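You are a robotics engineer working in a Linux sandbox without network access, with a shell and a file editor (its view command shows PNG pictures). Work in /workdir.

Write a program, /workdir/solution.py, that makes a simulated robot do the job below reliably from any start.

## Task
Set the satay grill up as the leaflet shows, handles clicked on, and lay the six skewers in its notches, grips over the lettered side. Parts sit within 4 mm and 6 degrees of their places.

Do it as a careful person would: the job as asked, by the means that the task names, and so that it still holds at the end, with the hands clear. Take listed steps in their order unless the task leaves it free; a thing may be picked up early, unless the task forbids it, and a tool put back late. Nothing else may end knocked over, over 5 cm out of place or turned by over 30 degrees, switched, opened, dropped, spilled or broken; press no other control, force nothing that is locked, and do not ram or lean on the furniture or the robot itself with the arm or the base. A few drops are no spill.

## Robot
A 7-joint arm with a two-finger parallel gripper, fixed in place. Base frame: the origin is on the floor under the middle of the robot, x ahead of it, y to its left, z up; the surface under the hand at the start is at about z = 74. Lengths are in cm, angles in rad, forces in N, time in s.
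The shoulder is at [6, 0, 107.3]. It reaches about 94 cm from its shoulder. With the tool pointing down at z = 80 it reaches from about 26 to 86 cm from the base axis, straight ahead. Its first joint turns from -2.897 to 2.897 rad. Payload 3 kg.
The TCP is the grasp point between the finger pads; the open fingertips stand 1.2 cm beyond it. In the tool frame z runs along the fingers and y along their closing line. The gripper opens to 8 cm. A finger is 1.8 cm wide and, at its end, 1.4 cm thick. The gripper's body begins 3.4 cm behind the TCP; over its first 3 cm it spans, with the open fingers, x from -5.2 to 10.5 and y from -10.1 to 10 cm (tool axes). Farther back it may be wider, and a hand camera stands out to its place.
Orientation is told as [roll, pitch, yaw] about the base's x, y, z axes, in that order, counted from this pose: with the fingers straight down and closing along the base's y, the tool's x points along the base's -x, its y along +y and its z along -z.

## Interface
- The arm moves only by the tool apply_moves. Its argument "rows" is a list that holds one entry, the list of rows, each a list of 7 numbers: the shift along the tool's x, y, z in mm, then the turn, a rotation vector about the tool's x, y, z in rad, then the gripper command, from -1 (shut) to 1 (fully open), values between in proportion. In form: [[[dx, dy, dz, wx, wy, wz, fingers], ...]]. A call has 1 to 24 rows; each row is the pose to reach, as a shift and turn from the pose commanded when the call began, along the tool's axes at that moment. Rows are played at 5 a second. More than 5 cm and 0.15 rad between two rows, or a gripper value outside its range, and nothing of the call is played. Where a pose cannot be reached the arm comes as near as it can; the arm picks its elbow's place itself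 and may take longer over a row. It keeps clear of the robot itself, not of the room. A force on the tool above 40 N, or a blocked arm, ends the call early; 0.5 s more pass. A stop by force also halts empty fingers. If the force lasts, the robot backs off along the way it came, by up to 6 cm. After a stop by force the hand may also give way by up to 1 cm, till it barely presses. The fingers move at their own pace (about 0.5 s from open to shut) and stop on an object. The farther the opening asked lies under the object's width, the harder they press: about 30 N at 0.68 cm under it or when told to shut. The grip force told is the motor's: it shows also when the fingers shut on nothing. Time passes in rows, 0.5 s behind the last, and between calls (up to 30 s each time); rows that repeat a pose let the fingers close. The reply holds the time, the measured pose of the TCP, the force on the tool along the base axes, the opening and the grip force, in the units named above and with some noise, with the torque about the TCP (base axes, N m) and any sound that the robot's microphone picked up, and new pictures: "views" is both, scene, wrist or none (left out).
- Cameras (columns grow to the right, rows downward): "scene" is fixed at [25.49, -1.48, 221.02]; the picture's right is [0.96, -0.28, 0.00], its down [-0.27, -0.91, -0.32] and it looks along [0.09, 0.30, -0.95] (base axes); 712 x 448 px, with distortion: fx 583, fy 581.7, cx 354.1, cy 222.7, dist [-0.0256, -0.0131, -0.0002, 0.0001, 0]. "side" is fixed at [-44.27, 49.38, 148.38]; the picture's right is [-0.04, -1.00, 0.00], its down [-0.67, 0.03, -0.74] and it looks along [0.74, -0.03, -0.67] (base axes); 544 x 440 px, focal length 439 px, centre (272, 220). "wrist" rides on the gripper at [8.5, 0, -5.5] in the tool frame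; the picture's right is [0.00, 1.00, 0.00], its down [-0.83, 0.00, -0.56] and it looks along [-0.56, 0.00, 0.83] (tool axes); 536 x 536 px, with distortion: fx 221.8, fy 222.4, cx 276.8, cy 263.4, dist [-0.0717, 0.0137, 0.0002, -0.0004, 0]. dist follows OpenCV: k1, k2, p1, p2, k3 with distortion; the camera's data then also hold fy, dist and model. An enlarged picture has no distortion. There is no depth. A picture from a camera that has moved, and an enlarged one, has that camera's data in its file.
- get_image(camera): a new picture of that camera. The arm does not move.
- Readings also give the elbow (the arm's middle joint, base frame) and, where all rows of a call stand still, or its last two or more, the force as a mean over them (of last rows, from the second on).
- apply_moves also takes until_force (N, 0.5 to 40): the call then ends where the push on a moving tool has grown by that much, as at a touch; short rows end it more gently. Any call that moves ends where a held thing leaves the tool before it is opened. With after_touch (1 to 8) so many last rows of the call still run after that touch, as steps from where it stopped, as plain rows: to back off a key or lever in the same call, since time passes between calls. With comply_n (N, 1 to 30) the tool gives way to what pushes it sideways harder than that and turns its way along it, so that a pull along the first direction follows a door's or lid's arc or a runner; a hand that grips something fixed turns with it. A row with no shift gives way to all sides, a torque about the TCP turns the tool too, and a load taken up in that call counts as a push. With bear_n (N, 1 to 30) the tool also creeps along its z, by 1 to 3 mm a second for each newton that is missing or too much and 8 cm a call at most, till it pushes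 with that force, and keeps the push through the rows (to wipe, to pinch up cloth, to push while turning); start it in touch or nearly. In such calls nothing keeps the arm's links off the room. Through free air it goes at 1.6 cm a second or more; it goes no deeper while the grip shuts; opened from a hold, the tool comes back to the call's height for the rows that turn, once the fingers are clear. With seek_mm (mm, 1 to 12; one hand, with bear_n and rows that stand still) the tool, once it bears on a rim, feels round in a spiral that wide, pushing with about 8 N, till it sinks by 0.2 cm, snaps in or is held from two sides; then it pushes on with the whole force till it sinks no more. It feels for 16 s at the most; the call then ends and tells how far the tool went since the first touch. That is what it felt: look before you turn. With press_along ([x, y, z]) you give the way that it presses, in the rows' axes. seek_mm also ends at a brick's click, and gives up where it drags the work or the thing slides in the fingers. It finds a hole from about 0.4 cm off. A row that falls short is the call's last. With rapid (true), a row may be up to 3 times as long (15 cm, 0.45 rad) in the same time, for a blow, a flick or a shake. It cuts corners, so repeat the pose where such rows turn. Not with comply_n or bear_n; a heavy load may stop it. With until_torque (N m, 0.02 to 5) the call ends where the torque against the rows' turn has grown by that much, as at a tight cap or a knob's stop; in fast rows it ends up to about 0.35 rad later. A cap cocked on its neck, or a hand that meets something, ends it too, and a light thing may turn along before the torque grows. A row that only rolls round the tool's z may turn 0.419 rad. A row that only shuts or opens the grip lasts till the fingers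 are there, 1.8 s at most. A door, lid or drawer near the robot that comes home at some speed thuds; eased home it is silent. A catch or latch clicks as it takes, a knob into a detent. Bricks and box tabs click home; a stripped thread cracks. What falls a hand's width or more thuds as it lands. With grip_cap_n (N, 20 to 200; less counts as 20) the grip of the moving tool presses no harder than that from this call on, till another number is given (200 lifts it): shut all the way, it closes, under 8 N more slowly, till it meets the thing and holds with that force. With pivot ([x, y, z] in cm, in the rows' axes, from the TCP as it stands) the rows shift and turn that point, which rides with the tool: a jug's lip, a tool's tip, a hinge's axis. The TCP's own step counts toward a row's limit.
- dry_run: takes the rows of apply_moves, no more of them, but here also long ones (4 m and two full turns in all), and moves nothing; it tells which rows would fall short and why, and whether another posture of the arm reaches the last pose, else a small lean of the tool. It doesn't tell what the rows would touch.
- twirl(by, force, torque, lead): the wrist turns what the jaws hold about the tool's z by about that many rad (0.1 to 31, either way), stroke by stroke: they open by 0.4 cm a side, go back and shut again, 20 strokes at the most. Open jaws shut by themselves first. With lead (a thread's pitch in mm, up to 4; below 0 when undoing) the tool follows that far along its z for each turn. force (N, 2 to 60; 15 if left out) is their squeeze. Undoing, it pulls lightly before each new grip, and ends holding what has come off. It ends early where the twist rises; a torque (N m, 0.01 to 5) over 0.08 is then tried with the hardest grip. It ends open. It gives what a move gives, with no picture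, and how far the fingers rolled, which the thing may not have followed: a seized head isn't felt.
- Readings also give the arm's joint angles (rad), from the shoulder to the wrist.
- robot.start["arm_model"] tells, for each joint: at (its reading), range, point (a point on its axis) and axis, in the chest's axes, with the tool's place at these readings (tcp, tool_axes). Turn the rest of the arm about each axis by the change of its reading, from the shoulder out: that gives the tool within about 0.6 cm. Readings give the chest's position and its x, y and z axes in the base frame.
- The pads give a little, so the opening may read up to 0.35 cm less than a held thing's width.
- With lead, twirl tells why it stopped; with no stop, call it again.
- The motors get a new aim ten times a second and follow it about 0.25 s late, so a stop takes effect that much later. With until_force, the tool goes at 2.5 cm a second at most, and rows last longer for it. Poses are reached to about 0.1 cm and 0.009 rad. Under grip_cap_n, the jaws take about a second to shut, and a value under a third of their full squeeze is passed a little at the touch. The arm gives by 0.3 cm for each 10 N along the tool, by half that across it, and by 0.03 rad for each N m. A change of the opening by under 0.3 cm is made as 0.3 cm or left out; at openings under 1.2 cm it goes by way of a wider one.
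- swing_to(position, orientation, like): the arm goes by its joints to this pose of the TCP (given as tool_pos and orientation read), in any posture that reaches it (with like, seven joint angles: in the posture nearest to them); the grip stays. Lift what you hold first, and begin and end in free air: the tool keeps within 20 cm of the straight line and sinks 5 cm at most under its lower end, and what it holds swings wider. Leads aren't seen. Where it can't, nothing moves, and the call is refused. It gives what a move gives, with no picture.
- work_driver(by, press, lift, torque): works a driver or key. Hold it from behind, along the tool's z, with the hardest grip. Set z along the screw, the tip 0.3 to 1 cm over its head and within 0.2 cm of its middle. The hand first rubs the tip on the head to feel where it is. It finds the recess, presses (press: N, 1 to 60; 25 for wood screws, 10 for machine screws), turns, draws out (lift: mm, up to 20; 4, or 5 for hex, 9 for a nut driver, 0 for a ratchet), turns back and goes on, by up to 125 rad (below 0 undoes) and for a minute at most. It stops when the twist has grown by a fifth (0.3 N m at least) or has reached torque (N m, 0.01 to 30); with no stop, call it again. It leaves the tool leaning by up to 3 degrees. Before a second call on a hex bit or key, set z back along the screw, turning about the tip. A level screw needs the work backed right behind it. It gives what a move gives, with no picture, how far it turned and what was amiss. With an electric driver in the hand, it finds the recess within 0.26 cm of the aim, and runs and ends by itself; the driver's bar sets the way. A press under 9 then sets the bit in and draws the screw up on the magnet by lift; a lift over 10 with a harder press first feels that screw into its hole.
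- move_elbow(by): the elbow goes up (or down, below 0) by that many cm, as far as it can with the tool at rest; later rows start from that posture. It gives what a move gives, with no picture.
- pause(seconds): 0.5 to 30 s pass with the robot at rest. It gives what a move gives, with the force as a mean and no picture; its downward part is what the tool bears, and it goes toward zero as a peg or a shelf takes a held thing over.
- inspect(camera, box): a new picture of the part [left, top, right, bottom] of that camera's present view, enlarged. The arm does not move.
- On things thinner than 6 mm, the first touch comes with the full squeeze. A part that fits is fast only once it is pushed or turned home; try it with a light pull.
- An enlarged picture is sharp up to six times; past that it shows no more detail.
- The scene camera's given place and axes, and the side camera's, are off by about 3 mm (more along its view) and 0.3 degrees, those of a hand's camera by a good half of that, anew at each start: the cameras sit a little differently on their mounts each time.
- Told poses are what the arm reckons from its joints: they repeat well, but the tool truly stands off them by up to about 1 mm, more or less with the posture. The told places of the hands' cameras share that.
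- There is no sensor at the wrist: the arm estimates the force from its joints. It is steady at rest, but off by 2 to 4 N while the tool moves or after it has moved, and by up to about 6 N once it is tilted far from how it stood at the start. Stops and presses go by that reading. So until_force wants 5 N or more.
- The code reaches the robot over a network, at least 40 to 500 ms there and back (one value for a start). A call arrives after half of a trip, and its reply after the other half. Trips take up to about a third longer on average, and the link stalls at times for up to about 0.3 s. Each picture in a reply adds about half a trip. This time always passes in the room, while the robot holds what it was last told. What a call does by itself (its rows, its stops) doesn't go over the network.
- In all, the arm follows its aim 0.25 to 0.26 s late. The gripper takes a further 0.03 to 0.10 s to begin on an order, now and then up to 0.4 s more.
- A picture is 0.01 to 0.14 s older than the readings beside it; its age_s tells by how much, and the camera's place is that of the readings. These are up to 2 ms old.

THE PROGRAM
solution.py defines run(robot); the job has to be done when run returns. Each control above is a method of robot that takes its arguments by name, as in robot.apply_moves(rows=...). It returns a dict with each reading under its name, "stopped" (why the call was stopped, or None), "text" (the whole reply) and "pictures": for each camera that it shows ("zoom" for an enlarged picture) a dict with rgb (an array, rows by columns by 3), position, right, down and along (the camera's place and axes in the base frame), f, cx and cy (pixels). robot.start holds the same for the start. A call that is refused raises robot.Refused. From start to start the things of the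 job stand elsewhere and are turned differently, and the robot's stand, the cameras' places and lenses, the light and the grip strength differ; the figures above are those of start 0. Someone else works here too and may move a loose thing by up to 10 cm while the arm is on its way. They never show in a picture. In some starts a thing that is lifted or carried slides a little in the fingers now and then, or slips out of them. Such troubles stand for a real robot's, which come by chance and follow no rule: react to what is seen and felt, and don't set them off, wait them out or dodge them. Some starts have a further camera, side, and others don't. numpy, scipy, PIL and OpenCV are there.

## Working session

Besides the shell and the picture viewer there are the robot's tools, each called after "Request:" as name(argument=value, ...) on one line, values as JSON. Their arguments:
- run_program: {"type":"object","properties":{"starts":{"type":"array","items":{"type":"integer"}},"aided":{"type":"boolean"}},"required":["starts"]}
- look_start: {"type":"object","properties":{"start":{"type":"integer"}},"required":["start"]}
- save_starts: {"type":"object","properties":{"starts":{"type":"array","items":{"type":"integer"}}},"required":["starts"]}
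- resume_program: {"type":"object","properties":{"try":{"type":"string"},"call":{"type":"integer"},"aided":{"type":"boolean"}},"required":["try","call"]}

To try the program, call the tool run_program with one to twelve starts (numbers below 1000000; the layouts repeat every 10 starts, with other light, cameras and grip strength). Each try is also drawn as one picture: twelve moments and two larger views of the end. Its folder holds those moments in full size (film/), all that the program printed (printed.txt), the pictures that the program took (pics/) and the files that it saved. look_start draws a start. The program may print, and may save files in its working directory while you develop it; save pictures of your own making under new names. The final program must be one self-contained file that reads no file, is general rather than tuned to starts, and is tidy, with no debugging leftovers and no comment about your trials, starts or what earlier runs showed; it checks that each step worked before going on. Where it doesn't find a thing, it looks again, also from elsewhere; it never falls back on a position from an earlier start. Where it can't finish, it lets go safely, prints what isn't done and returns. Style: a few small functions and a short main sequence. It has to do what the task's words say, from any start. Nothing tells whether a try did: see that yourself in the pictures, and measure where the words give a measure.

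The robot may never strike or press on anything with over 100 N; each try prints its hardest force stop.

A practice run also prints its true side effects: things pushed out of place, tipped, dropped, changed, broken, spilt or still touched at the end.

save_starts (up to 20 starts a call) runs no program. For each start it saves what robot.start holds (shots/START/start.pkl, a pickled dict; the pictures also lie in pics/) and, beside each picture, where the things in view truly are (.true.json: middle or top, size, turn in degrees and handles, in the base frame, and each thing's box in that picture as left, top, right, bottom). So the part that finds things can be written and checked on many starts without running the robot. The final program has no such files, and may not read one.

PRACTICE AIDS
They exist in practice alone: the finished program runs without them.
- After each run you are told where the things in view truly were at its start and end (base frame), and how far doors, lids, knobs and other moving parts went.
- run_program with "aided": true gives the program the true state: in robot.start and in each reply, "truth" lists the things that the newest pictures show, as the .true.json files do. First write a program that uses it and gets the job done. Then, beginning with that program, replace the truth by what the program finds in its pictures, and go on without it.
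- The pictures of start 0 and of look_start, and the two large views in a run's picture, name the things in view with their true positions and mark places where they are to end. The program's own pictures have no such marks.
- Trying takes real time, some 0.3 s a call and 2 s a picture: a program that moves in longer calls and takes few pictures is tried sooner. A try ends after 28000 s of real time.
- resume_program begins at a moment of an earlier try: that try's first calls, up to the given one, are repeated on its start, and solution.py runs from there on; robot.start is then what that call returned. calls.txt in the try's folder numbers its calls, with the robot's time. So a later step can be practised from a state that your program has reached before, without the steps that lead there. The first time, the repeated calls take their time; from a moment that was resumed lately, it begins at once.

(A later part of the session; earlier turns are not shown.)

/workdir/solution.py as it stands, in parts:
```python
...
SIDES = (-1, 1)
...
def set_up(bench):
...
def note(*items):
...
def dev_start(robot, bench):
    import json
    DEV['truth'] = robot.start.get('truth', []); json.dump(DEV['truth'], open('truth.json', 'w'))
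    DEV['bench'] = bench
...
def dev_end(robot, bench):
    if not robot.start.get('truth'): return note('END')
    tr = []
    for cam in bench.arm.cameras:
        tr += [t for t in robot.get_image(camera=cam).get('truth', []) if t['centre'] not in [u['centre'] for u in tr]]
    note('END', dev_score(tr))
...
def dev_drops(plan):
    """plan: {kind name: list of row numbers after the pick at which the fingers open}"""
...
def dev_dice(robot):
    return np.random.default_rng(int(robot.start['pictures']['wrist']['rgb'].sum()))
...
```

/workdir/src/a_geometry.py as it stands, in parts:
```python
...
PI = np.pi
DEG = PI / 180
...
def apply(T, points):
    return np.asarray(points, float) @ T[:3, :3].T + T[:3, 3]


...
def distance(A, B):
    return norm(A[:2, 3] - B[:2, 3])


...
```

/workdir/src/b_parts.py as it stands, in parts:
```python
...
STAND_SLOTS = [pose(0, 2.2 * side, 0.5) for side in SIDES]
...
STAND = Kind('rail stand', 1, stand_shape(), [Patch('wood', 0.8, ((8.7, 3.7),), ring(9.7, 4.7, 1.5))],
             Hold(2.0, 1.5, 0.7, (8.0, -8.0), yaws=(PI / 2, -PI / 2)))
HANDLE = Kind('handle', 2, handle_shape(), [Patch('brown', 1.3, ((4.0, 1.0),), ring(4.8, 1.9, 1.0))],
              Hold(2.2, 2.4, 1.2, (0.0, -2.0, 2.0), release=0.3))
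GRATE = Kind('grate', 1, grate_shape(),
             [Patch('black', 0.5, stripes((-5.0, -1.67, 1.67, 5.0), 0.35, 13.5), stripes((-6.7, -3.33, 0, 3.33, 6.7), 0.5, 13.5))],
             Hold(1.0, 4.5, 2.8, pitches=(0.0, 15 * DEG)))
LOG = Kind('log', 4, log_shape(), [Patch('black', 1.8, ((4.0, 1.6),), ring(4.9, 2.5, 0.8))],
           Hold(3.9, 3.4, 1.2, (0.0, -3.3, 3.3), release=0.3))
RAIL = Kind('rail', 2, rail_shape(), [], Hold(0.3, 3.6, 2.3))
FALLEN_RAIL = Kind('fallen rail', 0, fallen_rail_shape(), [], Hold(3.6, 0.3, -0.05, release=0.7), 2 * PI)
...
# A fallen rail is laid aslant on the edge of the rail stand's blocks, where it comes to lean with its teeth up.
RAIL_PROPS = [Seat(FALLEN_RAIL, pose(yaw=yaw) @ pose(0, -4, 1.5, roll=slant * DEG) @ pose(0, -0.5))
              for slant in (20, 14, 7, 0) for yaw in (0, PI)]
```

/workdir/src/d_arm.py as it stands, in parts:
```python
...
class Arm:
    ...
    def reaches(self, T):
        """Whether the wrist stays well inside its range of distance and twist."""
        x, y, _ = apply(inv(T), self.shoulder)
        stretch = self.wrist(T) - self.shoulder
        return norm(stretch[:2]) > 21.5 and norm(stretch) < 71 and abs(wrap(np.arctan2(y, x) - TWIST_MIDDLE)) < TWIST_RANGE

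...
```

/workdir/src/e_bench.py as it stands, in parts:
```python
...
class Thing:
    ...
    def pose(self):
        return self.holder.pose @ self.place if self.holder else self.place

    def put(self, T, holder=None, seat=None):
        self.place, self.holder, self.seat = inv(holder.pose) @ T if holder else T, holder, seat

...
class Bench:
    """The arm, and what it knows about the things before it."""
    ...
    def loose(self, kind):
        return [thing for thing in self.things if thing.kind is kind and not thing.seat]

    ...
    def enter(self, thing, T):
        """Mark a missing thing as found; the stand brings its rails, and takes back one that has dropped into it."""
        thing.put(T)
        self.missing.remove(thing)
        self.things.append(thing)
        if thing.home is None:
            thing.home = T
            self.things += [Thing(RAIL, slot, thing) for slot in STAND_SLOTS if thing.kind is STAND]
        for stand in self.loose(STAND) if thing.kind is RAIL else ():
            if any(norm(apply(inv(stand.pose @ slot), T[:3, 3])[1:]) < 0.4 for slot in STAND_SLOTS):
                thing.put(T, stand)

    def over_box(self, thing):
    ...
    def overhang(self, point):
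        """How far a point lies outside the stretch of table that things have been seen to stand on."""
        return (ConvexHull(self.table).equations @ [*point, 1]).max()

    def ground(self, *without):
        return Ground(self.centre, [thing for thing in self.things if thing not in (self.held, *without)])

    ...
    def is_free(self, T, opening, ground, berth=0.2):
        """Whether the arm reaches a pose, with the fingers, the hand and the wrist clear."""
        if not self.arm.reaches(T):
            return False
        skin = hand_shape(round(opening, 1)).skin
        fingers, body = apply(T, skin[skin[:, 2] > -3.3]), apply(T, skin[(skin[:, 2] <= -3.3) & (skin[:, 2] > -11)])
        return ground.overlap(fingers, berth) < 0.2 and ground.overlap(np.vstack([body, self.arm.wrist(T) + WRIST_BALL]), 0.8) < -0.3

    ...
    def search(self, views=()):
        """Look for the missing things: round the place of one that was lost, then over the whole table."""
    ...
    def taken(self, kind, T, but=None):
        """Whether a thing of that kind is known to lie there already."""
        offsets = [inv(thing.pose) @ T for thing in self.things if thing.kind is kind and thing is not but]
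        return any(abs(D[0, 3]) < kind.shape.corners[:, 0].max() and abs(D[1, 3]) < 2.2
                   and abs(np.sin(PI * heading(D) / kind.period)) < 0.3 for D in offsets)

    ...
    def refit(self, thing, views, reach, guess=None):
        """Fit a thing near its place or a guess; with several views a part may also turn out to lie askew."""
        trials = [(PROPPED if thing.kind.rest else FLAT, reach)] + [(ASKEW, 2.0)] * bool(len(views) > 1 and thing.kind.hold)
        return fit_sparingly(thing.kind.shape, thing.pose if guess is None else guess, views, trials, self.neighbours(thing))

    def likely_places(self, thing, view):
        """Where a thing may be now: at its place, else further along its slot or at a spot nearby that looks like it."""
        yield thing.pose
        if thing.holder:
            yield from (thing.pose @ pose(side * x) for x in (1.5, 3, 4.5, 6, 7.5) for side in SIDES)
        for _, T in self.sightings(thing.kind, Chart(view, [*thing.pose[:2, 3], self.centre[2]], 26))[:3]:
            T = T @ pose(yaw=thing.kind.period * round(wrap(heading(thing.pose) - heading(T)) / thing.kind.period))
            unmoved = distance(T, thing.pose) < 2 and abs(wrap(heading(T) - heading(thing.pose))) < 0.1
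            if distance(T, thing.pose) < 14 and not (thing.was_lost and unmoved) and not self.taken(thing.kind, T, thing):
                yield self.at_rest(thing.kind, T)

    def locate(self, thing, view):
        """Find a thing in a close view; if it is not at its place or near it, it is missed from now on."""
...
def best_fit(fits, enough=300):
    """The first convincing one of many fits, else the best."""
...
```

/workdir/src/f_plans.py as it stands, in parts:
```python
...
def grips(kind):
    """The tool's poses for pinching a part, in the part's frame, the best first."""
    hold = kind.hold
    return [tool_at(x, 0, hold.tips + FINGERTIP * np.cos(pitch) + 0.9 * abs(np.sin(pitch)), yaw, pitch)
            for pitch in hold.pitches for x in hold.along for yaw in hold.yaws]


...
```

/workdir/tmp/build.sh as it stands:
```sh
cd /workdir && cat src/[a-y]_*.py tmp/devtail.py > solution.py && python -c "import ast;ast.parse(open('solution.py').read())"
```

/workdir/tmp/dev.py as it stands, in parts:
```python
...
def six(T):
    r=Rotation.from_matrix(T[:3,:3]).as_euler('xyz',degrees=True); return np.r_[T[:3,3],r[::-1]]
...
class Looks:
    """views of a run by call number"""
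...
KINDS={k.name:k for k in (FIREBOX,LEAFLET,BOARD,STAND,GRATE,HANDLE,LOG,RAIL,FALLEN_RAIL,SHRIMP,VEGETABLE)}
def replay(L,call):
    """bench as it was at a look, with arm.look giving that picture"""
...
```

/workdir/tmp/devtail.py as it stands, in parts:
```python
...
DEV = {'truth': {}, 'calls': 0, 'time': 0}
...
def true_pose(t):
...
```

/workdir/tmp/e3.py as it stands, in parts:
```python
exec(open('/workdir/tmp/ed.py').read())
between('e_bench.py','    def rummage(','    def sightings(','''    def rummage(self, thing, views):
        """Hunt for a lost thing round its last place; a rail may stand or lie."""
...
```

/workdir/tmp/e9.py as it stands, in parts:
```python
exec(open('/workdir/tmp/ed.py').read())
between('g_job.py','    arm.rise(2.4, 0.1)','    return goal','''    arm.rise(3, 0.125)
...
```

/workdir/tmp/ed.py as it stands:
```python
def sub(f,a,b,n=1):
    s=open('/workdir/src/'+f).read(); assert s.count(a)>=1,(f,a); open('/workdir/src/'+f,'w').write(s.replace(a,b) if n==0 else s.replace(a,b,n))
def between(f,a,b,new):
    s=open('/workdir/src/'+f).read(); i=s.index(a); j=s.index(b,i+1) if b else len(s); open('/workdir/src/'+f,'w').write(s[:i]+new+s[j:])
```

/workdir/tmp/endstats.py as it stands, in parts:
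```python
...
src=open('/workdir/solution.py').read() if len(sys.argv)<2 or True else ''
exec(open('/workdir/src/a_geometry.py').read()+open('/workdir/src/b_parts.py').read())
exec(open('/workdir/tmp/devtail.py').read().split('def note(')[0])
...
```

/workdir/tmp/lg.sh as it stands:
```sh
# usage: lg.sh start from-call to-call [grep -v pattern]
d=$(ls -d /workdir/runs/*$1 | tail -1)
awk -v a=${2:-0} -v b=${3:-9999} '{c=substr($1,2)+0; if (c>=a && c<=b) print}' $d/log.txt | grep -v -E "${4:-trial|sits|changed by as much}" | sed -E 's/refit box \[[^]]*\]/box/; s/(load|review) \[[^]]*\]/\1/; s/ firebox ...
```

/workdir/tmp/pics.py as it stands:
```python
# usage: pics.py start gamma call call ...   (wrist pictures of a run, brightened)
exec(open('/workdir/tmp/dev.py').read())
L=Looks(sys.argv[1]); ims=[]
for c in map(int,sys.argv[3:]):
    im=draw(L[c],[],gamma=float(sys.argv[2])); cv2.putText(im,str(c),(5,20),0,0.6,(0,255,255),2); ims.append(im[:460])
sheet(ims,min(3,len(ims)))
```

```bash
cd /workdir; for d in runs/058_start*; do echo "== ${d##*/}"; grep -E "TROUBLE|END|FORCED|RUMMAGED|STOOD|STOPPED" $d/log.txt | grep -v "stopped on its way (None" | cut -c1-140 | head -12; done
```

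```text
== 058_start20
[87 148s] FORCED DROP rail [17.66 44.74 84.06 -53.6 0.19 179.86]
[96 166s] RUMMAGED [14.57 47.72 76.35 -45.79 -1.22 17.03] s=0.48 n=1259 err=[-8.4 2. 2.4 0.2] tilt=90 rail
[96 166s] RUMMAGED [19. 40.22 75.79 133.74 -0.12 0.48] s=0.99 n=664 fallen rail
[96 166s] TROUBLE the place for the next part is out of reach
[96 166s] TROUBLE the place for the next part is out of reach
[96 166s] TROUBLE the place for the next part is out of reach
[96 166s] TROUBLE the place for the next part is out of reach
[96 166s] TROUBLE the place for the next part is out of reach
[96 166s] TROUBLE the place for the next part is out of reach
[96 166s] TROUBLE the place for the next part is out of reach
[96 166s] STOPPED the place for the next part is out of reach
[96 166s] END [(84.0, 0), (75.8, 90)]
== 058_start21
[45 108s] TROUBLE the arm was stopped on its way (stopped in row 3: the held thing left the tool; the commanded pose is now the measured one
[54 128s] RUMMAGED [29.98 36.79 74.56 134.83 -0.2 -0.45] s=0.86 n=1093 err=[0. 0. 0.1 -0.2] rail
[54 128s] RUMMAGED [31.88 38.34 75.4 -45.18 0.01 -10.22] s=0.70 n=309 fallen rail
[67 174s] FORCED DROP rail [31.34 36.57 83.29 -58.24 -0.26 -179.95]
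[76 195s] RUMMAGED [31.07 37.4 75.8 126.18 -0.41 -13.83] s=0.85 n=1301 err=[0. 0.8 0.1 0.2] rail
[76 195s] RUMMAGED [29.1 42.72 76.18 -53.33 -2.39 -6.67] s=0.66 n=570 fallen rail
[113 278s] TROUBLE no rail can be reached
[113 278s] TROUBLE no rail can be reached
[113 278s] TROUBLE no rail can be reached
[113 278s] TROUBLE no rail can be reached
[113 278s] TROUBLE no rail can be reached
[113 278s] TROUBLE no rail can be reached
== 058_start22
[49 109s] FORCED DROP rail [17.94 34.29 83.26 -56.14 0.35 179.58]
[58 128s] RUMMAGED [10.67 37.34 73.92 -44.64 -0.26 8.28] s=0.59 n=1300 err=[-6.6 -5.1 -0.5 7.4] tilt=90 rail
[58 128s] RUMMAGED [18.74 35.29 76.15 -52.19 2.41 0.28] s=1.00 n=489 fallen rail
[93 199s] TROUBLE the place for the next part is out of reach
[93 199s] TROUBLE the place for the next part is out of reach
[93 199s] TROUBLE the place for the next part is out of reach
[93 199s] TROUBLE the place for the next part is out of reach
[93 199s] TROUBLE the place for the next part is out of reach
[93 199s] TROUBLE the place for the next part is out of reach
[93 199s] TROUBLE the place for the next part is out of reach
[93 199s] STOPPED the place for the next part is out of reach
[93 199s] END [(76.2, 90), (84.0, 0)]
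== 058_start23
[52 109s] FORCED DROP rail [38.52 31.16 83.2 -91.73 0.1 179.92]
[60 127s] RUMMAGED [44.65 13.72 74.58 -91.88 0.19 5.01] s=0.92 n=143 err=[16.5 5.7 0.1 0.1] rail
[60 127s] RUMMAGED [39.79 40.2 75.08 -92.3 -0.73 -2.41] s=0.64 n=290 fallen rail
[60 127s] TROUBLE no rail can be reached
[67 174s] RUMMAGED [45.82 14.52 81.68 -91.41 0.99 21.99] s=0.74 n=796 err=[15.6 6.9 7.2 0.6] rail
[67 174s] RUMMAGED [44.97 13.05 81. -91.77 -0.34 -13.72] s=0.70 n=334 fallen rail
[67 174s] TROUBLE no rail can be reached
[74 221s] RUMMAGED [44.62 13.1 84.51 88.76 -1.01 -20.75] s=0.75 n=1219 err=[17.1 5.7 10. 0.8] rail
[74 221s] RUMMAGED [42.68 12.45 85.12 -91.33 1.08 -4.13] s=0.54 n=754 fallen rail
[74 221s] TROUBLE no rail can be reached
[81 268s] RUMMAGED [44.59 14.01 84.6 88.63 -1.26 -20.13] s=0.75 n=1220 err=[16.2 5.7 10.1 0.6] rail
[81 268s] RUMMAGED [44.66 9.36 80.93 -92.22 -1.63 -30.62] s=0.67 n=575 fallen rail
== 058_start24
[35 94s] FORCED DROP rail [43.06 8.9 83.24 -61.45 0.12 179.81]
[44 116s] RUMMAGED [42.75 8.55 75.7 123.1 -0.06 -0.01] s=0.86 n=1254 err=[0. -0.1 0. 0.1] rail
[44 116s] RUMMAGED [44.35 9.56 78.5 123.03 0.46 6.13] s=0.58 n=786 fallen rail
[125 264s] END [(84.0, 0), (84.0, 0)]
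== 058_start25
[48 102s] FORCED DROP rail [21.86 43.47 83.21 -44.61 0.23 180.]
[57 122s] RUMMAGED [21.92 43.37 74.59 135.29 -0.15 -0.09] s=0.83 n=1111 err=[0. 0. 0.1 -0.7] rail
[57 122s] RUMMAGED [23.77 45.32 75.79 -44.75 0.15 -4.78] s=0.67 n=315 fallen rail
[124 232s] END [(84.0, 0), (84.0, 0)]
== 058_start26
[86 141s] FORCED DROP rail [20.47 46.17 83.91 -59.29 0.08 179.88]
[94 158s] RUMMAGED [27.94 39.64 83.99 141.56 6.97 -10.] s=0.46 n=1126 err=[5.2 4. 10. 15.6] tilt=90 rail
[94 158s] RUMMAGED [21.49 41.48 75.71 126.23 0.04 -0.43] s=1.00 n=657 fallen rail
[94 158s] TROUBLE the place for the next part is out of reach
[94 158s] TROUBLE the place for the next part is out of reach
[94 158s] TROUBLE the place for the next part is out of reach
[94 158s] TROUBLE the place for the next part is out of reach
[94 158s] TROUBLE the place for the next part is out of reach
[94 158s] TROUBLE the place for the next part is out of reach
[94 158s] TROUBLE the place for the next part is out of reach
[94 158s] STOPPED the place for the next part is out of reach
[94 158s] END [(84.0, 0), (75.8, 90)]
== 058_start27
[33 84s] FORCED DROP rail [28.75 35.57 82.43 -45.01 0.17 179.89]
[43 106s] RUMMAGED [28.7 35.62 74.46 134.99 -0.01 -0.33] s=0.85 n=1103 err=[0. 0. 0. 0.] rail
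[43 106s] RUMMAGED [30.04 36.98 78.53 134.89 0.15 -25.47] s=0.65 n=786 fallen rail
[99 216s] TROUBLE the rail was not caught
[108 228s] TROUBLE the rail was not caught
[117 239s] TROUBLE the rail was not caught
[129 254s] TROUBLE the rail was not caught
[138 265s] TROUBLE the rail was not caught
[150 279s] TROUBLE the rail was not caught
[162 293s] TROUBLE the rail was not caught
[162 293s] STOPPED the rail was not caught
[162 293s] END [(82.4, 16), (76.3, 0)]
== 058_start28
[35 84s] FORCED DROP rail [41.45 18.15 83.21 -97.32 0.4 179.94]
[44 104s] RUMMAGED [41.47 18.03 74.57 82.57 0.04 -0.72] s=0.88 n=1096 err=[0. 0.1 0.1 0.6] rail
[44 104s] RUMMAGED [43.85 17.21 75.47 -97.48 0.1 -6.9] s=0.66 n=323 fallen rail
[144 265s] END [(84.9, 4), (82.6, 16)]
== 058_start29
[70 119s] FORCED DROP rail [26.92 28. 82.52 -43.81 -0.11 -179.89]
[80 139s] RUMMAGED [26.84 28.06 74.51 136.3 -0.15 -0.74] s=0.86 n=1097 err=[0. 0.1 0. 0.3] rail
[80 139s] RUMMAGED [27.88 29.38 78. 136.25 0.02 -24.55] s=0.58 n=793 fallen rail
[115 204s] END [(84.0, 0), (84.0, 0)]
```

```bash
cd /workdir; W=190 sh tmp/lg.sh 058_start27 43 99 "trial|changed by as much" | grep -v "box s=" | head -40; echo; W=190 sh tmp/lg.sh 058_start28 44 144 "trial|changed by as much" | grep -v "box s=" | head -60
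```

```text
[43] finds rail []
[43] RUMMAGED [28.7 35.62 74.46 134.99 -0.01 -0.33] s=0.85 n=1103 err=[0. 0. 0. 0.] rail
[43] RUMMAGED [30.04 36.98 78.53 134.89 0.15 -25.47] s=0.65 n=786 fallen rail
[43] resting [28.75 35.72 73.96 135. 0.06 0.01] s=0.75 n=1103 err=[0. 0.1 -0.5 0.] rail
[43] PLAN rail [28.75 35.72 73.96 135. 0.06 0.01] grip [0. 0. 3.5 0. 0. 0.] 1.900 None
[46] locate [28.4 35.84 73.96 134.86 0.03 0.05] s=0.95 n=397 err=[-0.4 0. -0.5 -0.1] rail
[48] locate [28.36 35.88 73.96 134.9 0.02 0.08] s=0.95 n=357 err=[-0.4 0. -0.5 -0.1] rail
[51] pinch rail 0.047 0.310 40.800
[55] load s=0.93 n=243 err=[-0.5 0. -0.6 0.2] rail moved [0. 0.05 0. 0.12 0. -0.05]
[57] load s=0.93 n=242 err=[-0.5 0. -0.6 0.3] tilt=1 rail moved [-0.01 -0.01 0. -0.06 0. -0.1]
[69] load s=0.83 n=237 err=[-0.7 0. -0.5 0.3] tilt=4 rail moved [0. 0. 0. -0.03 -0.02 -0.03]
[69] lowered 0.341
[69] sits [0.03 -0.03 0.32] [-0.01 0.21 -0.19]
[74] review s=0.88 n=378 err=[-1. 0.9 -0.9 0.4] tilt=4 rail off [0.41 -0.84 0. -0.02 -0.01 0.05]
[74] sits [0.41 -0.84 -0.] [0.05 -0.01 -0.02]
[74] sits [0.41 -0.84 -0.] [0.05 -0.01 -0.02]
[74] NUDGE rail [0.17 0.91] 1.900
[76] locate [37.71 43.66 82.18 -36.55 -0.01 0.07] s=0.87 n=371 err=[-1.4 0.7 -0.9 0.4] tilt=4 rail
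[78] locate [37.25 43.97 82.18 -36.48 -0.01 0.08] s=0.91 n=390 err=[-0.9 0.8 -0.9 0.5] tilt=4 rail
[83] reply at [37.52 44.28 85.92 144.19 0. 179.14] off [-0.06 0.39 -0.19 -0.01 -0. -0.01] F [6.2, 9.3, 2.5]
[83] pinch rail 0.048 0.310 41.000
[84] reply at [37.42 44.78 85.74 143.27 0.11 180.] off [-0.02 -0.5 0.17 0.02 -0. 0.02] F [-1.4, 0.0, 3.0]
[89] review s=0.88 n=375 err=[-1.4 0.9 1.6 0.3] tilt=16 rail off [-0.26 -0.84 0. 0. 0. 0.05]
[89] sits [-0.26 -0.84 -0.] [0.05 0. 0.]
[89] sits [-0.26 -0.84 -0.] [0.05 0. 0.]
[89] NUDGE rail [0.71 0.52] 1.900
[91] locate [37.03 44.07 82.17 -36.64 0.02 0.06] s=0.89 n=368 err=[-1.7 0.7 1.6 0.4] tilt=16 rail
[93] locate [37.01 44.08 82.17 -36.59 0.01 0.08] s=0.90 n=337 err=[-1.7 0.8 1.6 0.4] tilt=16 rail
[98] pinch rail -0.075 0.000 32.000
[99] TROUBLE the rail was not caught
[99] PLAN rail [37.01 44.08 82.17 -36.59 0.01 0.08] grip [0. 0. 3.5 0. 0. 0.] 1.900 None

[44] finds rail []
[44] RUMMAGED [41.47 18.03 74.57 82.57 0.04 -0.72] s=0.88 n=1096 err=[0. 0.1 0.1 0.6] rail
[44] RUMMAGED [43.85 17.21 75.47 -97.48 0.1 -6.9] s=0.66 n=323 fallen rail
[44] resting [41.54 18.02 74.1 82.54 0. 0.01] s=0.79 n=1096 err=[0. 0.1 -0.4 0.5] rail
[44] PLAN rail [41.54 18.02 74.1 82.54 0. 0.01] grip [0. 0. 3.5 0. 0. 0.] 1.900 None
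[47] locate [41.5 18.44 74.11 82.48 -0.03 0.01] s=0.96 n=433 err=[-0.4 0. -0.4 0.5] rail
[49] locate [41.57 18.8 74.11 82.44 -0.04 0.] s=0.98 n=400 err=[-0.8 0.1 -0.4 0.4] rail
[54] pinch rail 0.014 0.300 34.600
[57] load s=0.95 n=227 err=[-0.9 0. -0.4 0.4] rail moved [0.01 -0.07 0. 0.08 0. 0.02]
[59] load s=0.93 n=227 err=[-0.8 0. -0.4 0.3] rail moved [0. -0.01 0. 0.08 0. 0.]
[73] load s=0.94 n=227 err=[-0.9 0.1 -0.5 0.3] tilt=4 rail moved [0. 0.02 0. -0.04 0.01 -0.01]
[73] lowered 0.336
[73] sits [0.03 -0.04 0.33] [-0.39 0.12 0.14]
[78] review s=0.87 n=376 err=[-0.3 -0.9 -0.9 0.1] tilt=4 rail off [-0.48 0.86 0. -0.03 0. -0.05]
[78] sits [-0.48 0.86 0.] [-0.05 -0. -0.03]
[78] sits [-0.48 0.86 0.] [-0.05 -0. -0.03]
[78] NUDGE rail [0.89 0.42] 1.900
[80] locate [52.95 15.79 82.24 86.04 -0.01 -0.06] s=0.90 n=370 err=[-0.4 -0.8 -0.9 0.] tilt=4 rail
[82] locate [52.95 15.58 82.24 86.08 0. -0.07] s=0.92 n=391 err=[-0.2 -0.8 -0.9 0.1] tilt=4 rail
[88] reply at [53.32 15.47 85.89 -94.4 -0.23 -179.37] off [0.06 -0.44 -0.17 0.01 0. 0.01] F [8.2, 0.2, 0.4]
[88] pinch rail -0.024 0.300 35.200
[89] reply at [53.75 15.96 85.73 -93.48 0.11 179.89] off [-0.04 0.46 0.15 -0.01 -0.01 -0.02] F [-2.4, 1.5, -0.8]
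[94] review s=0.92 n=390 err=[-0.2 0.1 -0.9 1.1] tilt=4 rail off [-0.03 -0.19 0. 0.89 -0.02 0.02]
[94] sits [-0.03 -0.19 0.] [0.02 -0.02 0.89]
[94] PLAN rail stand [43.7 17.85 74.11 82.49 -0.25 0.03] grip [-8. 0. 1.9 -90. 0. 0.] 3.600 [-3.47 19.7]
[97] locate [43.63 17.79 74.13 82.61 -0.44 0.05] s=0.99 n=113 rail stand
[99] locate [43.69 17.74 74.13 82.57 -0.39 0.04] s=0.97 n=80 rail stand
[105] pinch rail stand -0.013 1.950 35.100
[109] PLAN rail [42.32 37.09 74.63 82.57 -0.39 0.04] grip [0. 0. 3.5 0. 0. 0.] 1.900 None
[112] locate [40.11 37.44 74.13 82.63 -0.39 0.] s=0.98 n=153 rail stand
[112] locate [42.03 35.43 74.62 82.07 -0.41 0.01] s=0.89 n=403 err=[-3.3 0. 0.1 0.1] rail
[112] PLAN rail [42.03 35.43 74.62 82.07 -0.41 0.01] grip [0. 0. 3.5 0. 0. 0.] 1.900 None
[114] locate [40.1 37.45 74.13 82.65 -0.38 -0.03] s=0.99 n=156 rail stand
[114] locate [42.02 35.36 74.62 82.06 -0.41 -0.01] s=0.90 n=431 err=[-3.2 0. 0.1 0.1] rail
[116] locate [40.09 37.44 74.13 82.71 -0.43 -0.07] s=0.97 n=127 rail stand
[116] locate [42.04 35.36 74.62 82.04 -0.47 -0.07] s=0.88 n=398 err=[-3.2 0. 0.1 0.] rail
[119] pinch rail -0.057 0.300 34.900
[122] load s=0.89 n=225 err=[-3.1 0.1 0.1 -0.1] tilt=1 rail moved [0.01 -0.07 0. 0. 0.01 0.02]
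[124] load s=0.92 n=225 err=[-3.2 0. 0.2 0.4] rail moved [0. -0.02 0. 0.08 0. -0.01]
[137] load s=0.89 n=235 err=[-3.3 0.1 -0.3 0.4] tilt=7 rail moved [0. 0.03 0. 0.17 -0.01 0.01]
[137] lowered 0.079
[137] sits [-0.01 0.02 0.08] [-0.08 0.17 0.17]
[142] review s=0.49 n=398 err=[-3.2 -0.6 1.4 0.1] tilt=16 rail off [0.08 0.68 0. -0.16 0. 0.]
[142] review s=0.93 n=391 err=[-0.2 0.1 -0.9 1.] tilt=4 rail off [-0.06 -0.2 0. 0.79 0. 0.02]
[142] sits [0.08 0.68 -0.] [-0. -0. -0.16]
[142] sits [-0.06 -0.2 -0.] [0.02 0. 0.79]
[144] review s=0.45 n=792 err=[-3.2 0. 1.4 0.2] tilt=16 rail off [0.06 0.11 0. 0.04 -0.03 -0.02]
[144] sits [0.06 0.11 0.] [-0.02 -0.03 0.04]
[144] END [(84.9, 4), (82.6, 16)]
```

```bash
cd /workdir; W=170 sh tmp/lg.sh 058_start21 76 114 | grep -v "box s=" | head -24; echo;  W=170 sh tmp/lg.sh 058_start22 58 93 | grep -v "box s=" | head -4; python - <<'EOF'
import json
for s in (20,21,22,23,26):
    L=[json.loads(l) for l in open(f'/workdir/runs/058_start{s}/truths.txt')]
    print(s,[(t['centre'],t['yaw'],t['tilt']) for t in L[-1][1] if 'rail' in t['name']])
    print([r[0] for r in map(json.loads,open(f'/workdir/runs/058_start{s}/looks.txt'))][-14:])
EOF
```

```text
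[76] finds rail []
[76] RUMMAGED [31.07 37.4 75.8 126.18 -0.41 -13.83] s=0.85 n=1301 err=[0. 0.8 0.1 0.2] rail
[76] RUMMAGED [29.1 42.72 76.18 -53.33 -2.39 -6.67] s=0.66 n=570 fallen rail
[76] resting [31.1 37.43 75.8 126.19 -0.43 -14.63] s=0.86 n=1313 err=[0. 0.9 0.1 0.2] rail
[76] PLAN rail [31.1 37.43 75.8 126.19 -0.43 -14.63] grip [0. 0. 3.5 0. 0. 0.] 1.900 None
[79] locate [31.09 37.41 75.8 126.2 -0.4 -14.62] s=0.71 n=388 err=[0. 0.8 0.1 0.2] rail
[81] locate [31.09 37.4 75.79 126.33 -0.35 -14.56] s=0.77 n=405 err=[0. 0.8 0.1 0.3] rail
[86] pinch rail 0.008 0.280 28.300
[90] load s=0.97 n=229 err=[0. 0. 0.1 -0.5] tilt=1 rail moved [-0.02 0.01 0. 0.04 0.01 -0.01]
[92] load s=0.98 n=227 err=[0. 0. 0. 0.1] tilt=1 rail moved [-0.01 -0.02 0. 0.02 0.02 0.]
[105] load s=0.98 n=227 err=[0. 0. 0. -0.4] rail moved [0. 0.02 0. -0.11 0.02 -0.02]
[105] lowered 0.038
[110] review s=0.93 n=378 err=[0. 0.3 0. -0.3] rail off [-0.09 -0.25 0. 0.1 0. 0.04]
[110] PLAN rail [33.09 39.89 74.64 134.37 -0.32 0.01] grip [0. 0. 3.5 0. 0. 0.] 1.900 None
[113] locate [32.4 38.79 74.14 140. -0.34 -0.03] s=0.94 n=153 rail stand
[113] locate [38.69 36.97 74.6 139.97 -0.32 -0.05] s=0.79 n=264 err=[4.5 0.2 0.1 0.] tilt=9 rail
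[113] TROUBLE no rail can be reached
[113] TROUBLE no rail can be reached
[113] TROUBLE no rail can be reached
[113] TROUBLE no rail can be reached
[113] TROUBLE no rail can be reached
[113] TROUBLE no rail can be reached
[113] STOPPED no rail can be reached
[113] END [(84.0, 0), (76.3, 9)]

[58] finds rail []
[58] RUMMAGED [10.67 37.34 73.92 -44.64 -0.26 8.28] s=0.59 n=1300 err=[-6.6 -5.1 -0.5 7.4] tilt=90 rail
[58] RUMMAGED [18.74 35.29 76.15 -52.19 2.41 0.28] s=1.00 n=489 fallen rail
[58] resting [18.74 35.29 76.14 -52.19 2.4 0.25] s=1.00 n=487 fallen rail
20 [([35.3, 36.8, 84.0], 134.0, 0), ([19.0, 40.3, 75.8], -46.0, 90)]
[30, 33, 35, 45, 47, 54, 56, 70, 75, 78, 80, 92, 94, 96]
21 [([50.9, 29.1, 84.0], 133.0, 0), ([35.1, 39.7, 76.3], -40.0, 9)]
[52, 54, 57, 59, 72, 74, 76, 79, 81, 90, 92, 105, 110, 113]
22 [([18.6, 35.2, 76.2], -52.0, 90), ([42.0, 30.4, 84.0], 129.0, 0)]
[24, 27, 29, 42, 44, 54, 56, 58, 61, 63, 73, 75, 88, 93]
23 [([37.7, 32.8, 77.5], -92.0, 0), ([39.5, 30.4, 76.3], -92.0, 0)]
[72, 74, 77, 79, 81, 84, 86, 88, 91, 93, 95, 98, 100, 102]
26 [([37.2, 35.9, 84.0], 138.0, 0), ([21.6, 41.5, 75.8], -54.0, 90)]
[25, 28, 30, 40, 42, 52, 54, 68, 73, 76, 78, 90, 92, 94]
```

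```bash
cd /workdir; cat > tmp/t54.py <<'EOF'
exec(open('/workdir/tmp/dev.py').read())
for s,c in ((20,96),(22,93),(26,94),(21,113),(23,102),(24,None),(25,None),(27,None),(28,None),(29,None)):
    L=Looks(f'058_start{s}'); b,v=replay(L,c or L.calls[-1])
    first=[q[6] for q in L.rows if q[6] and len(q[6]['things'])>10][0]
    b.table=[c[:2] for n,P,h in first['things'] if h is None for c in apply(np.array(P),KINDS[n].shape.solids[0].corners)]
    st=b.loose(STAND)[0]; b.held=None
    b.things=[t for t in b.things if t.kind not in (GRATE,LOG,HANDLE,RAIL,FALLEN_RAIL)]; g=b.ground()
    print(s,'stand in box frame',six(inv(b.box.pose)@st.pose)[[0,1,3]])
    for seat in RAIL_PROPS[:2]+RAIL_PROPS[-2:]:
        print('    over %.1f'%b.overhang(apply(st.pose@seat.place,[0,-3,0])[:2]),[(b.arm.reaches(st.pose@seat.place@gr),b.is_free(st.pose@seat.place@gr,4.3,g,0)) for gr in grips(FALLEN_RAIL)],end='')
    print()
EOF
python tmp/t54.py | sed 's/np.True_/1/g; s/np.False_/0/g; s/True/1/g; s/False/0/g'; python tmp/pics.py 058_start20 0.8 92 94 96; cp tmp/a.png tmp/b.png;  python tmp/pics.py 058_start22 0.8 54 56 58; python -c "
import cv2,numpy as np
cv2.imwrite('/workdir/tmp/a.png',np.vstack([cv2.imread('/workdir/tmp/b.png'),cv2.imread('/workdir/tmp/a.png')]))"
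```

```text
20 stand in box frame [ -18.82  -17.1  -175.1 ]
    over -11.6 [(1, 0), (0, 0)]    over 3.0 [(0, 0), (1, 1)]    over -11.8 [(1, 0), (0, 0)]    over 3.2 [(0, 0), (1, 1)]
22 stand in box frame [ -18.44  -21.25 -178.54]
    over -9.8 [(1, 0), (0, 0)]    over 4.7 [(0, 0), (0, 0)]    over -10.0 [(1, 1), (0, 0)]    over 4.9 [(0, 0), (1, 1)]
26 stand in box frame [-20.72 -13.66 175.36]
    over -14.8 [(1, 0), (0, 0)]    over -0.2 [(0, 0), (1, 1)]    over -15.0 [(1, 0), (0, 0)]    over -0.0 [(0, 0), (1, 1)]
21 stand in box frame [ -20.03  -14.3  -178.2 ]
    over -14.8 [(1, 0), (1, 0)]    over -0.2 [(0, 0), (1, 1)]    over -15.0 [(1, 0), (1, 0)]    over -0.0 [(1, 1), (1, 1)]
23 stand in box frame [-20.18 -15.28 179.99]
    over -13.9 [(1, 0), (0, 0)]    over 0.6 [(0, 0), (1, 1)]    over -14.1 [(1, 0), (0, 0)]    over 0.8 [(0, 0), (1, 1)]
24 stand in box frame [ -0.88 -22.78 172.15]
    over -9.4 [(1, 0), (1, 0)]    over 5.1 [(0, 0), (0, 0)]    over -9.6 [(1, 0), (1, 0)]    over 5.4 [(1, 1), (1, 1)]
25 stand in box frame [-20.95 -13.1  175.31]
    over -13.6 [(1, 0), (0, 0)]    over 1.0 [(0, 0), (1, 1)]    over -13.8 [(1, 0), (0, 0)]    over 1.2 [(0, 0), (1, 1)]
27 stand in box frame [ -1.21 -16.62 171.57]
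    over -14.5 [(1, 0), (1, 0)]    over 0.1 [(0, 0), (1, 1)]    over -14.7 [(1, 0), (1, 0)]    over 0.3 [(1, 1), (1, 1)]
28 stand in box frame [-20.42 -21.25 176.48]
    over -8.3 [(1, 0), (0, 0)]    over 6.2 [(1, 1), (1, 1)]    over -8.5 [(1, 1), (0, 0)]    over 6.4 [(0, 0), (1, 1)]
29 stand in box frame [-2.85 23.86 -0.65]
    over -11.4 [(1, 0), (1, 0)]    over 3.2 [(0, 0), (0, 0)]    over -11.6 [(1, 1), (1, 1)]    over 3.4 [(0, 0), (0, 0)]
```

View /workdir/tmp/a.png

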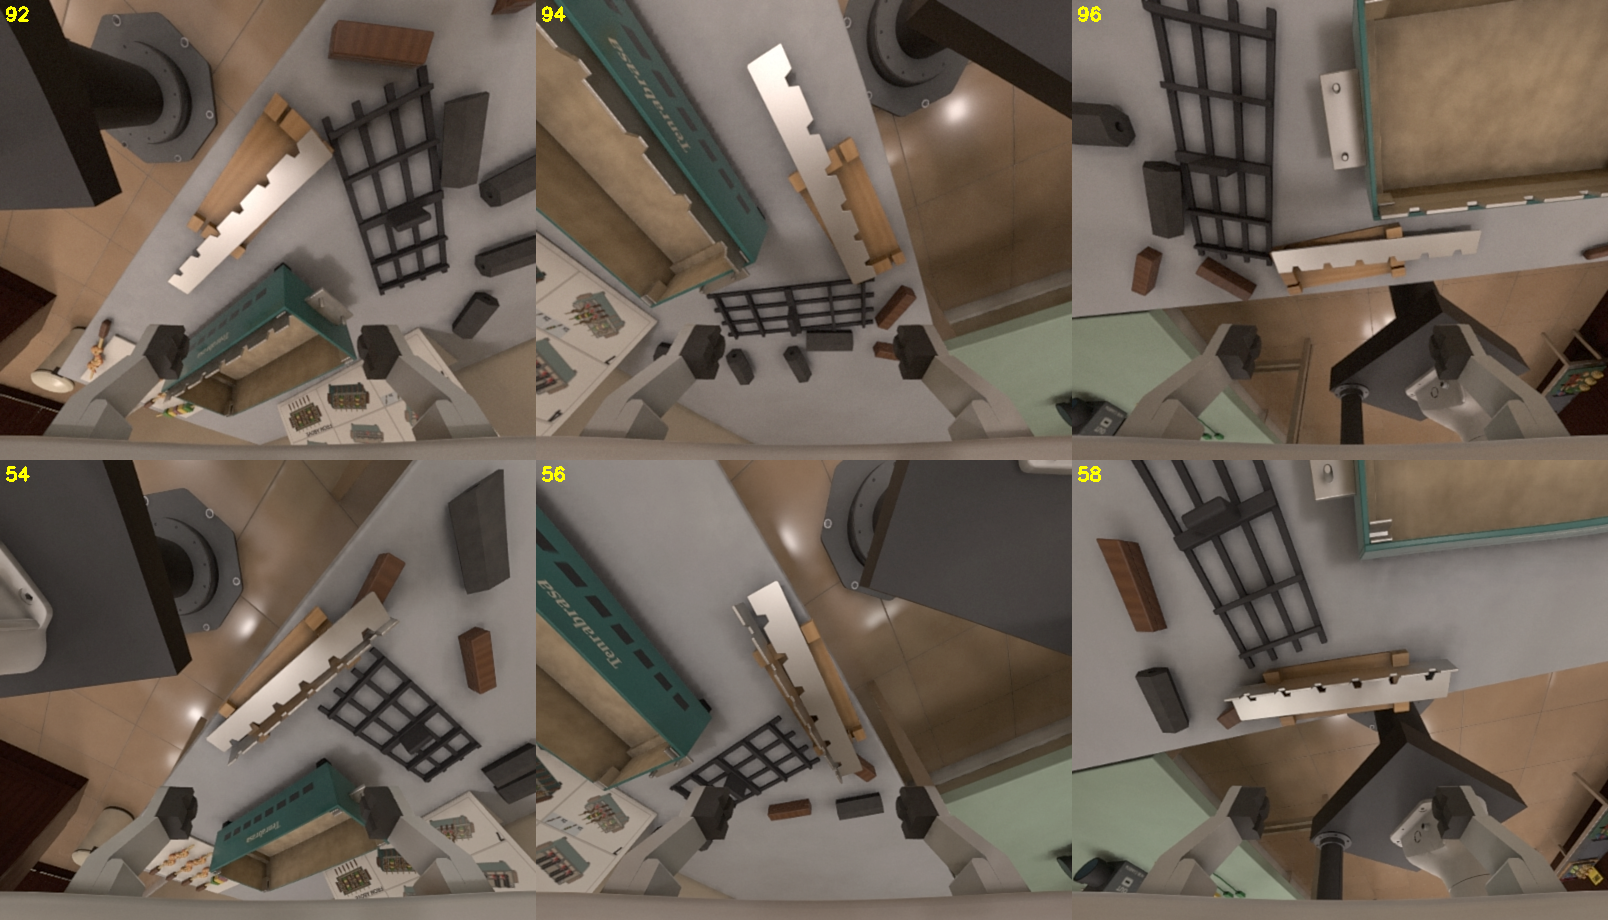

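```bash
cd /workdir; cat > /tmp/e.py <<'EOF'
exec(open('/workdir/tmp/ed.py').read())
sub('e_bench.py', '''        for stand in self.loose(STAND) if thing.kind is RAIL else ():
            if any(norm(apply(inv(stand.pose @ slot), T[:3, 3])[1:]) < 0.4 for slot in STAND_SLOTS):
                thing.put(T, stand)
''', '''        for stand, slot in itertools.product(self.loose(STAND), STAND_SLOTS) if thing.kind is RAIL else ():
            x, y, z = apply(inv(stand.pose @ slot), T[:3, 3])
            if np.hypot(y, z) < 0.7:
                thing.put(stand.pose @ slot @ pose(x), stand)
''')
sub('e_bench.py', '''        return any(abs(D[0, 3]) < kind.shape.corners[:, 0].max() and abs(D[1, 3]) < 2.2
''', '''        length, width, _ = kind.shape.corners.max(axis=0)
        return any(abs(D[0, 3]) < length and abs(D[1, 3]) < min(width + 0.8, 2.2)
''')
sub('e_bench.py', '''        if thing.holder:
            self.locate(thing.holder, view)
        found = best_fit((self.refit(thing, [view], 1.0, T) for T in self.likely_places(thing, view)), 40)
''', '''        fits = (self.refit(thing, [view], 1.0, T) for T in self.likely_places(thing, view))
        if thing.holder:
            self.locate(thing.holder, view)
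            found = max(fits, key=lambda found: found.support - 0.006 * distance(found.pose, thing.pose))
        else:
            found = best_fit(fits, 40)
''')
sub('b_parts.py', '''pose(yaw=yaw) @ pose(0, -4, 1.5, roll=slant * DEG) @ pose(0, -0.5))
              for slant in (20, 14, 7, 0) for yaw in (0, PI)]''', '''pose(yaw=yaw) @ pose(x, -4, 1.5, roll=slant * DEG) @ pose(0, -0.5))
              for slant in (20, 14, 7, 0) for x in (0, -5, 5) for yaw in (0, PI)]''')
EOF
python /tmp/e.py; cat > tmp/t55.py <<'EOF'
exec(open('/workdir/tmp/dev.py').read())
import re
from multiprocessing import Pool
def job(d):
    out=[]; L=Looks(d)
    for l in open(L.dir+'/log.txt'):
        m=re.match(r'\[(\d+) \d+s\] locate \[([^\]]*)\].*err=.* rail$',l)
        if not m or 'fallen' in l: continue
        c=int(m.group(1)); b,v=replay(L,c); xy=np.array(m.group(2).split()[:2],float)
        rails=[t for t in b.things if t.kind is RAIL and t.holder and t.holder.kind is STAND]
        if not rails: continue
        t=min(rails,key=lambda t:abs(apply(inv(t.pose),[*xy,75])[1]))
        globals()['note']=lambda *a:None
        b.locate(t.holder,v)
        T0=min((true_pose(q)[1] for q in DEV['truth'] if 'rail' in q['name']),key=lambda T:abs((inv(t.pose)@T)[1,3]))
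        row=[]
        P=t.place.copy()
        for dx in (0,1.2,-2.2,3.2,-4.5,4.5):
            t.place=P@pose(dx); 
            try: b.locate(t,v); row.append(round((inv(t.pose)@T0)[0,3],1)+0.0)
            except Trouble: row.append(None); break
        out.append((c,row))
    return d,out
with Pool(8) as p:
    for d,o in p.imap(job,['058_start28','058_start21']+[f'057_start{s}' for s in range(114,124)]): print(d,' '.join(str(x) for x in o).replace('np.float64','').replace('(','').replace(')',''))
EOF
nproc; time python tmp/t55.py
```

```text
2
058_start28 27, [0.0, 0.0, 0.0, 0.0, 4.5, 0.0] 29, [-0.1, -0.1, 4.5, -0.1, 4.5, -0.1] 47, [-0.1, -0.1, -0.1, -0.1, 4.4, -0.1] 49, [-0.1, -0.1, 4.4, -0.1, 4.4, -0.1] 80, [-0.1, -0.1, -0.1, -0.1, -0.1, -0.1] 82, [-0.1, -0.1, -0.1, -0.1, -0.1, -0.1] 112, [-0.1, -0.1, -0.1, -0.1, -0.1, -2.4] 114, [-0.1, -0.1, -0.1, -0.1, -0.1, -0.1] 116, [-0.1, -0.1, -0.1, -0.2, -0.1, -0.1]
058_start21 39, [0.0, 0.0, 0.0, 0.0, 4.5, 0.0] 41, [0.0, 0.0, 4.5, 0.0, 4.5, 0.1] 57, [0.0, 0.0, 0.0, 0.0, 4.5, 0.0] 59, [4.5, 0.0, 0.1, 0.1, 4.5, 0.1] 79, [0.0, 0.0, 0.0, 0.0, 4.5, 0.0] 81, [0.0, 0.0, 0.0, 0.0, 0.0, 0.0] 113, [0.0, 0.0, 0.0, 0.0, 4.5, 0.0]
057_start114 223, [-0.1, -0.1, 4.4, -0.1, 4.4, -0.1] 225, [4.4, 0.0, 4.4, 4.4, 4.4, -0.1] 267, [-0.1, -0.1, 4.4, -0.1, 4.4, -0.1] 269, [4.3, 4.4, 8.8, 4.3, 8.8, 2.9]
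057_start115 241, [0.0, 0.0, 4.5, 0.0, 4.5, 0.0] 243, [0.0, 0.0, 0.0, 0.0, 4.5, 0.0] 270, [0.1, 0.1, 4.6, 0.1, 4.6, 0.1] 272, [0.1, 0.1, 4.6, 0.1, 4.6, 0.1]
057_start116 308, [0.0, 0.0, 4.5, 0.0, 4.5, 0.0] 310, [-0.1, -0.1, 8.9, -0.1, 4.4, -0.1] 337, [0.0, 0.0, 4.5, 0.0, 4.5, 0.0] 339, [-0.1, 0.0, -0.1, -0.1, 4.4, -0.1]
057_start117 246, [0.0, 0.0, 9.0, 0.0, 9.0, 0.0] 248, [0.0, 0.0, 0.0, 0.0, 4.5, 0.0] 294, [0.1, 0.1, 9.1, 0.1, 4.5, 0.1] 296, [0.0, 0.0, 2.3, 0.0, 4.5, 0.0]
057_start118 227, [0.0, 0.0, 0.0, 0.0, 4.5, 0.0] 229, [0.0, 0.0, 0.0, 0.0, 4.5, 0.0] 277, [0.0, 0.0, 4.5, 0.0, 4.5, 0.0] 279, [-0.1, -0.1, 4.4, -0.1, 4.4, -0.1]
057_start119 255, [-0.1, -0.1, 4.4, -0.1, 4.4, -0.1] 257, [0.0, 0.0, 4.5, 0.0, 4.5, 0.0] 285, [-0.1, -0.1, -0.1, -0.1, 4.4, -0.1] 287, [0.0, 0.0, 0.0, 0.0, 4.5, 0.0]
057_start120 232, [4.5, 4.5, 4.5, 4.5, 4.5, 0.0] 234, [0.1, 0.1, 0.2, 0.1, 4.6, 0.2] 268, [0.0, 0.0, 4.5, 0.0, 4.5, 0.0] 270, [0.0, 0.0, 4.5, 0.0, 4.5, 0.0]
057_start121 235, [0.0, 0.0, 0.0, 0.0, 4.5, 0.0] 237, [0.0, 0.0, 4.4, 0.0, 4.5, 0.0] 271, [-0.1, 0.0, 4.5, -0.1, 4.4, 0.0] 273, [0.1, 0.1, 8.9, 0.0, 4.5, 0.1]
057_start122 267, [4.5, 4.5, 4.5, 4.5, 4.5, 0.0] 269, [0.0, 0.0, 4.5, 0.0, 4.5, 0.1] 300, [0.0, 0.0, 4.5, 0.0, 4.5, 0.0] 302, [0.0, 0.0, -0.1, 0.0, 4.5, 0.0]
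057_start123 229, [0.0, 0.0, 0.0, 0.0, 4.5, 0.0] 231, [0.0, 0.1, 4.5, 0.0, 4.5, 0.0] 260, [0.0, 0.0, 0.0, 0.0, 4.5, 0.0] 262, [0.0, 0.0, 0.1, 0.0, 4.4, 0.0]
real	5m7.983s
user	10m6.580s
sys	0m1.555s
```

```bash
cd /workdir; cat > tmp/t56.py <<'EOF'
import glob,re,os,numpy as np,collections
C=collections.Counter(); N=collections.Counter()
for d in sorted(glob.glob('/workdir/runs/0[2-9]*_start*')):
    if not os.path.exists(d+'/log.txt'): continue
    txt=open(d+'/log.txt').read()
    if 'FORCED' in txt or 'END worst' not in txt: continue
    L=txt.split('\n')
    for i,l in enumerate(L):
        m=re.search(r'PLAN ([a-z ]+) \[([^\]]*)\]',l)
        if not m: continue
        k=m.group(1); p=np.array(m.group(2).split(),float); N[k]+=1
        for x in L[i+1:i+40]:
            q=re.search(r'locate \[([^\]]*)\] s=([\d.]+).* '+k+'$',x)
            if q:
                dd=np.hypot(*(np.array(q.group(1).split(),float)[:2]-p[:2]))
                if dd>1.5 or float(q.group(2))<0.5:
                    C[k]+=1
                    if 'rail' in k: print(d[-12:],x[:150],round(dd,1))
                break
print(C,N)
EOF
python tmp/t56.py
```

```text
Counter({'log': 21, 'shrimp skewer': 8, 'handle': 6, 'grate': 4, 'vegetable skewer': 3}) Counter({'log': 453, 'shrimp skewer': 322, 'vegetable skewer': 210, 'handle': 179, 'rail': 145, 'grate': 80, 'rail stand': 64, 'fallen rail': 9})
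```

```bash
cd /workdir; cat > /tmp/e.py <<'EOF'
exec(open('/workdir/tmp/ed.py').read())
sub('e_bench.py', '''        fits = (self.refit(thing, [view], 1.0, T) for T in self.likely_places(thing, view))
        if thing.holder:
            self.locate(thing.holder, view)
            found = max(fits, key=lambda found: found.support - 0.006 * distance(found.pose, thing.pose))
        else:
            found = best_fit(fits, 40)
''', '''        if thing.holder:
            self.locate(thing.holder, view)
        found = best_fit((self.refit(thing, [view], 1.0, T) for T in self.likely_places(thing, view)), 40)
''')
sub('e_bench.py', '''        if thing.holder:
            yield from (thing.pose @ pose(side * x) for x in (1.5, 3, 4.5, 6, 7.5) for side in SIDES)
''', '')
sub('e_bench.py', 'at its place, else further along its slot or at a spot nearby', 'at its place, else at a spot nearby')
EOF
python /tmp/e.py; grep -h -E "locate .* rail$" runs/05[07]*/log.txt | grep -o "s=[0-9.]*" | sort | uniq -c | head -5
cat > tmp/x10.py <<'EOF'
def run(robot):
    bench = Bench(robot); dev_start(robot, bench); dice = dev_dice(robot)
    plan = {'rail': [], 'skewer': []}; dev_drops(plan); global pick; real = pick; seen = {'rail': [], 'skewer': []}
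    which = {'rail': [int(dice.integers(2))], 'skewer': list(dice.choice(6, 2, replace=False))}
    def pick(bench, p):
        k = p.thing.kind.name.split()[-1]
        for rows in plan.values(): rows.clear()
        real(bench, p)
        if k in seen and p.thing not in seen[k]:
            if len(seen[k]) in which[k]: plan[k][:] = [int(dice.choice([1, 2, 2, 2, 2, 6] if k == 'rail' else [6, 8, 10, 12, 14]))]
            seen[k].append(p.thing)
    try:
        set_up(bench)
    except Trouble as t: note('STOPPED', t)
    dev_end(robot, bench)
EOF
sh tmp/build.sh; cat tmp/x10.py >> solution.py
```

```text
      1 s=0.88
      1 s=0.91
      1 s=0.93
      2 s=0.94
      7 s=0.95
```

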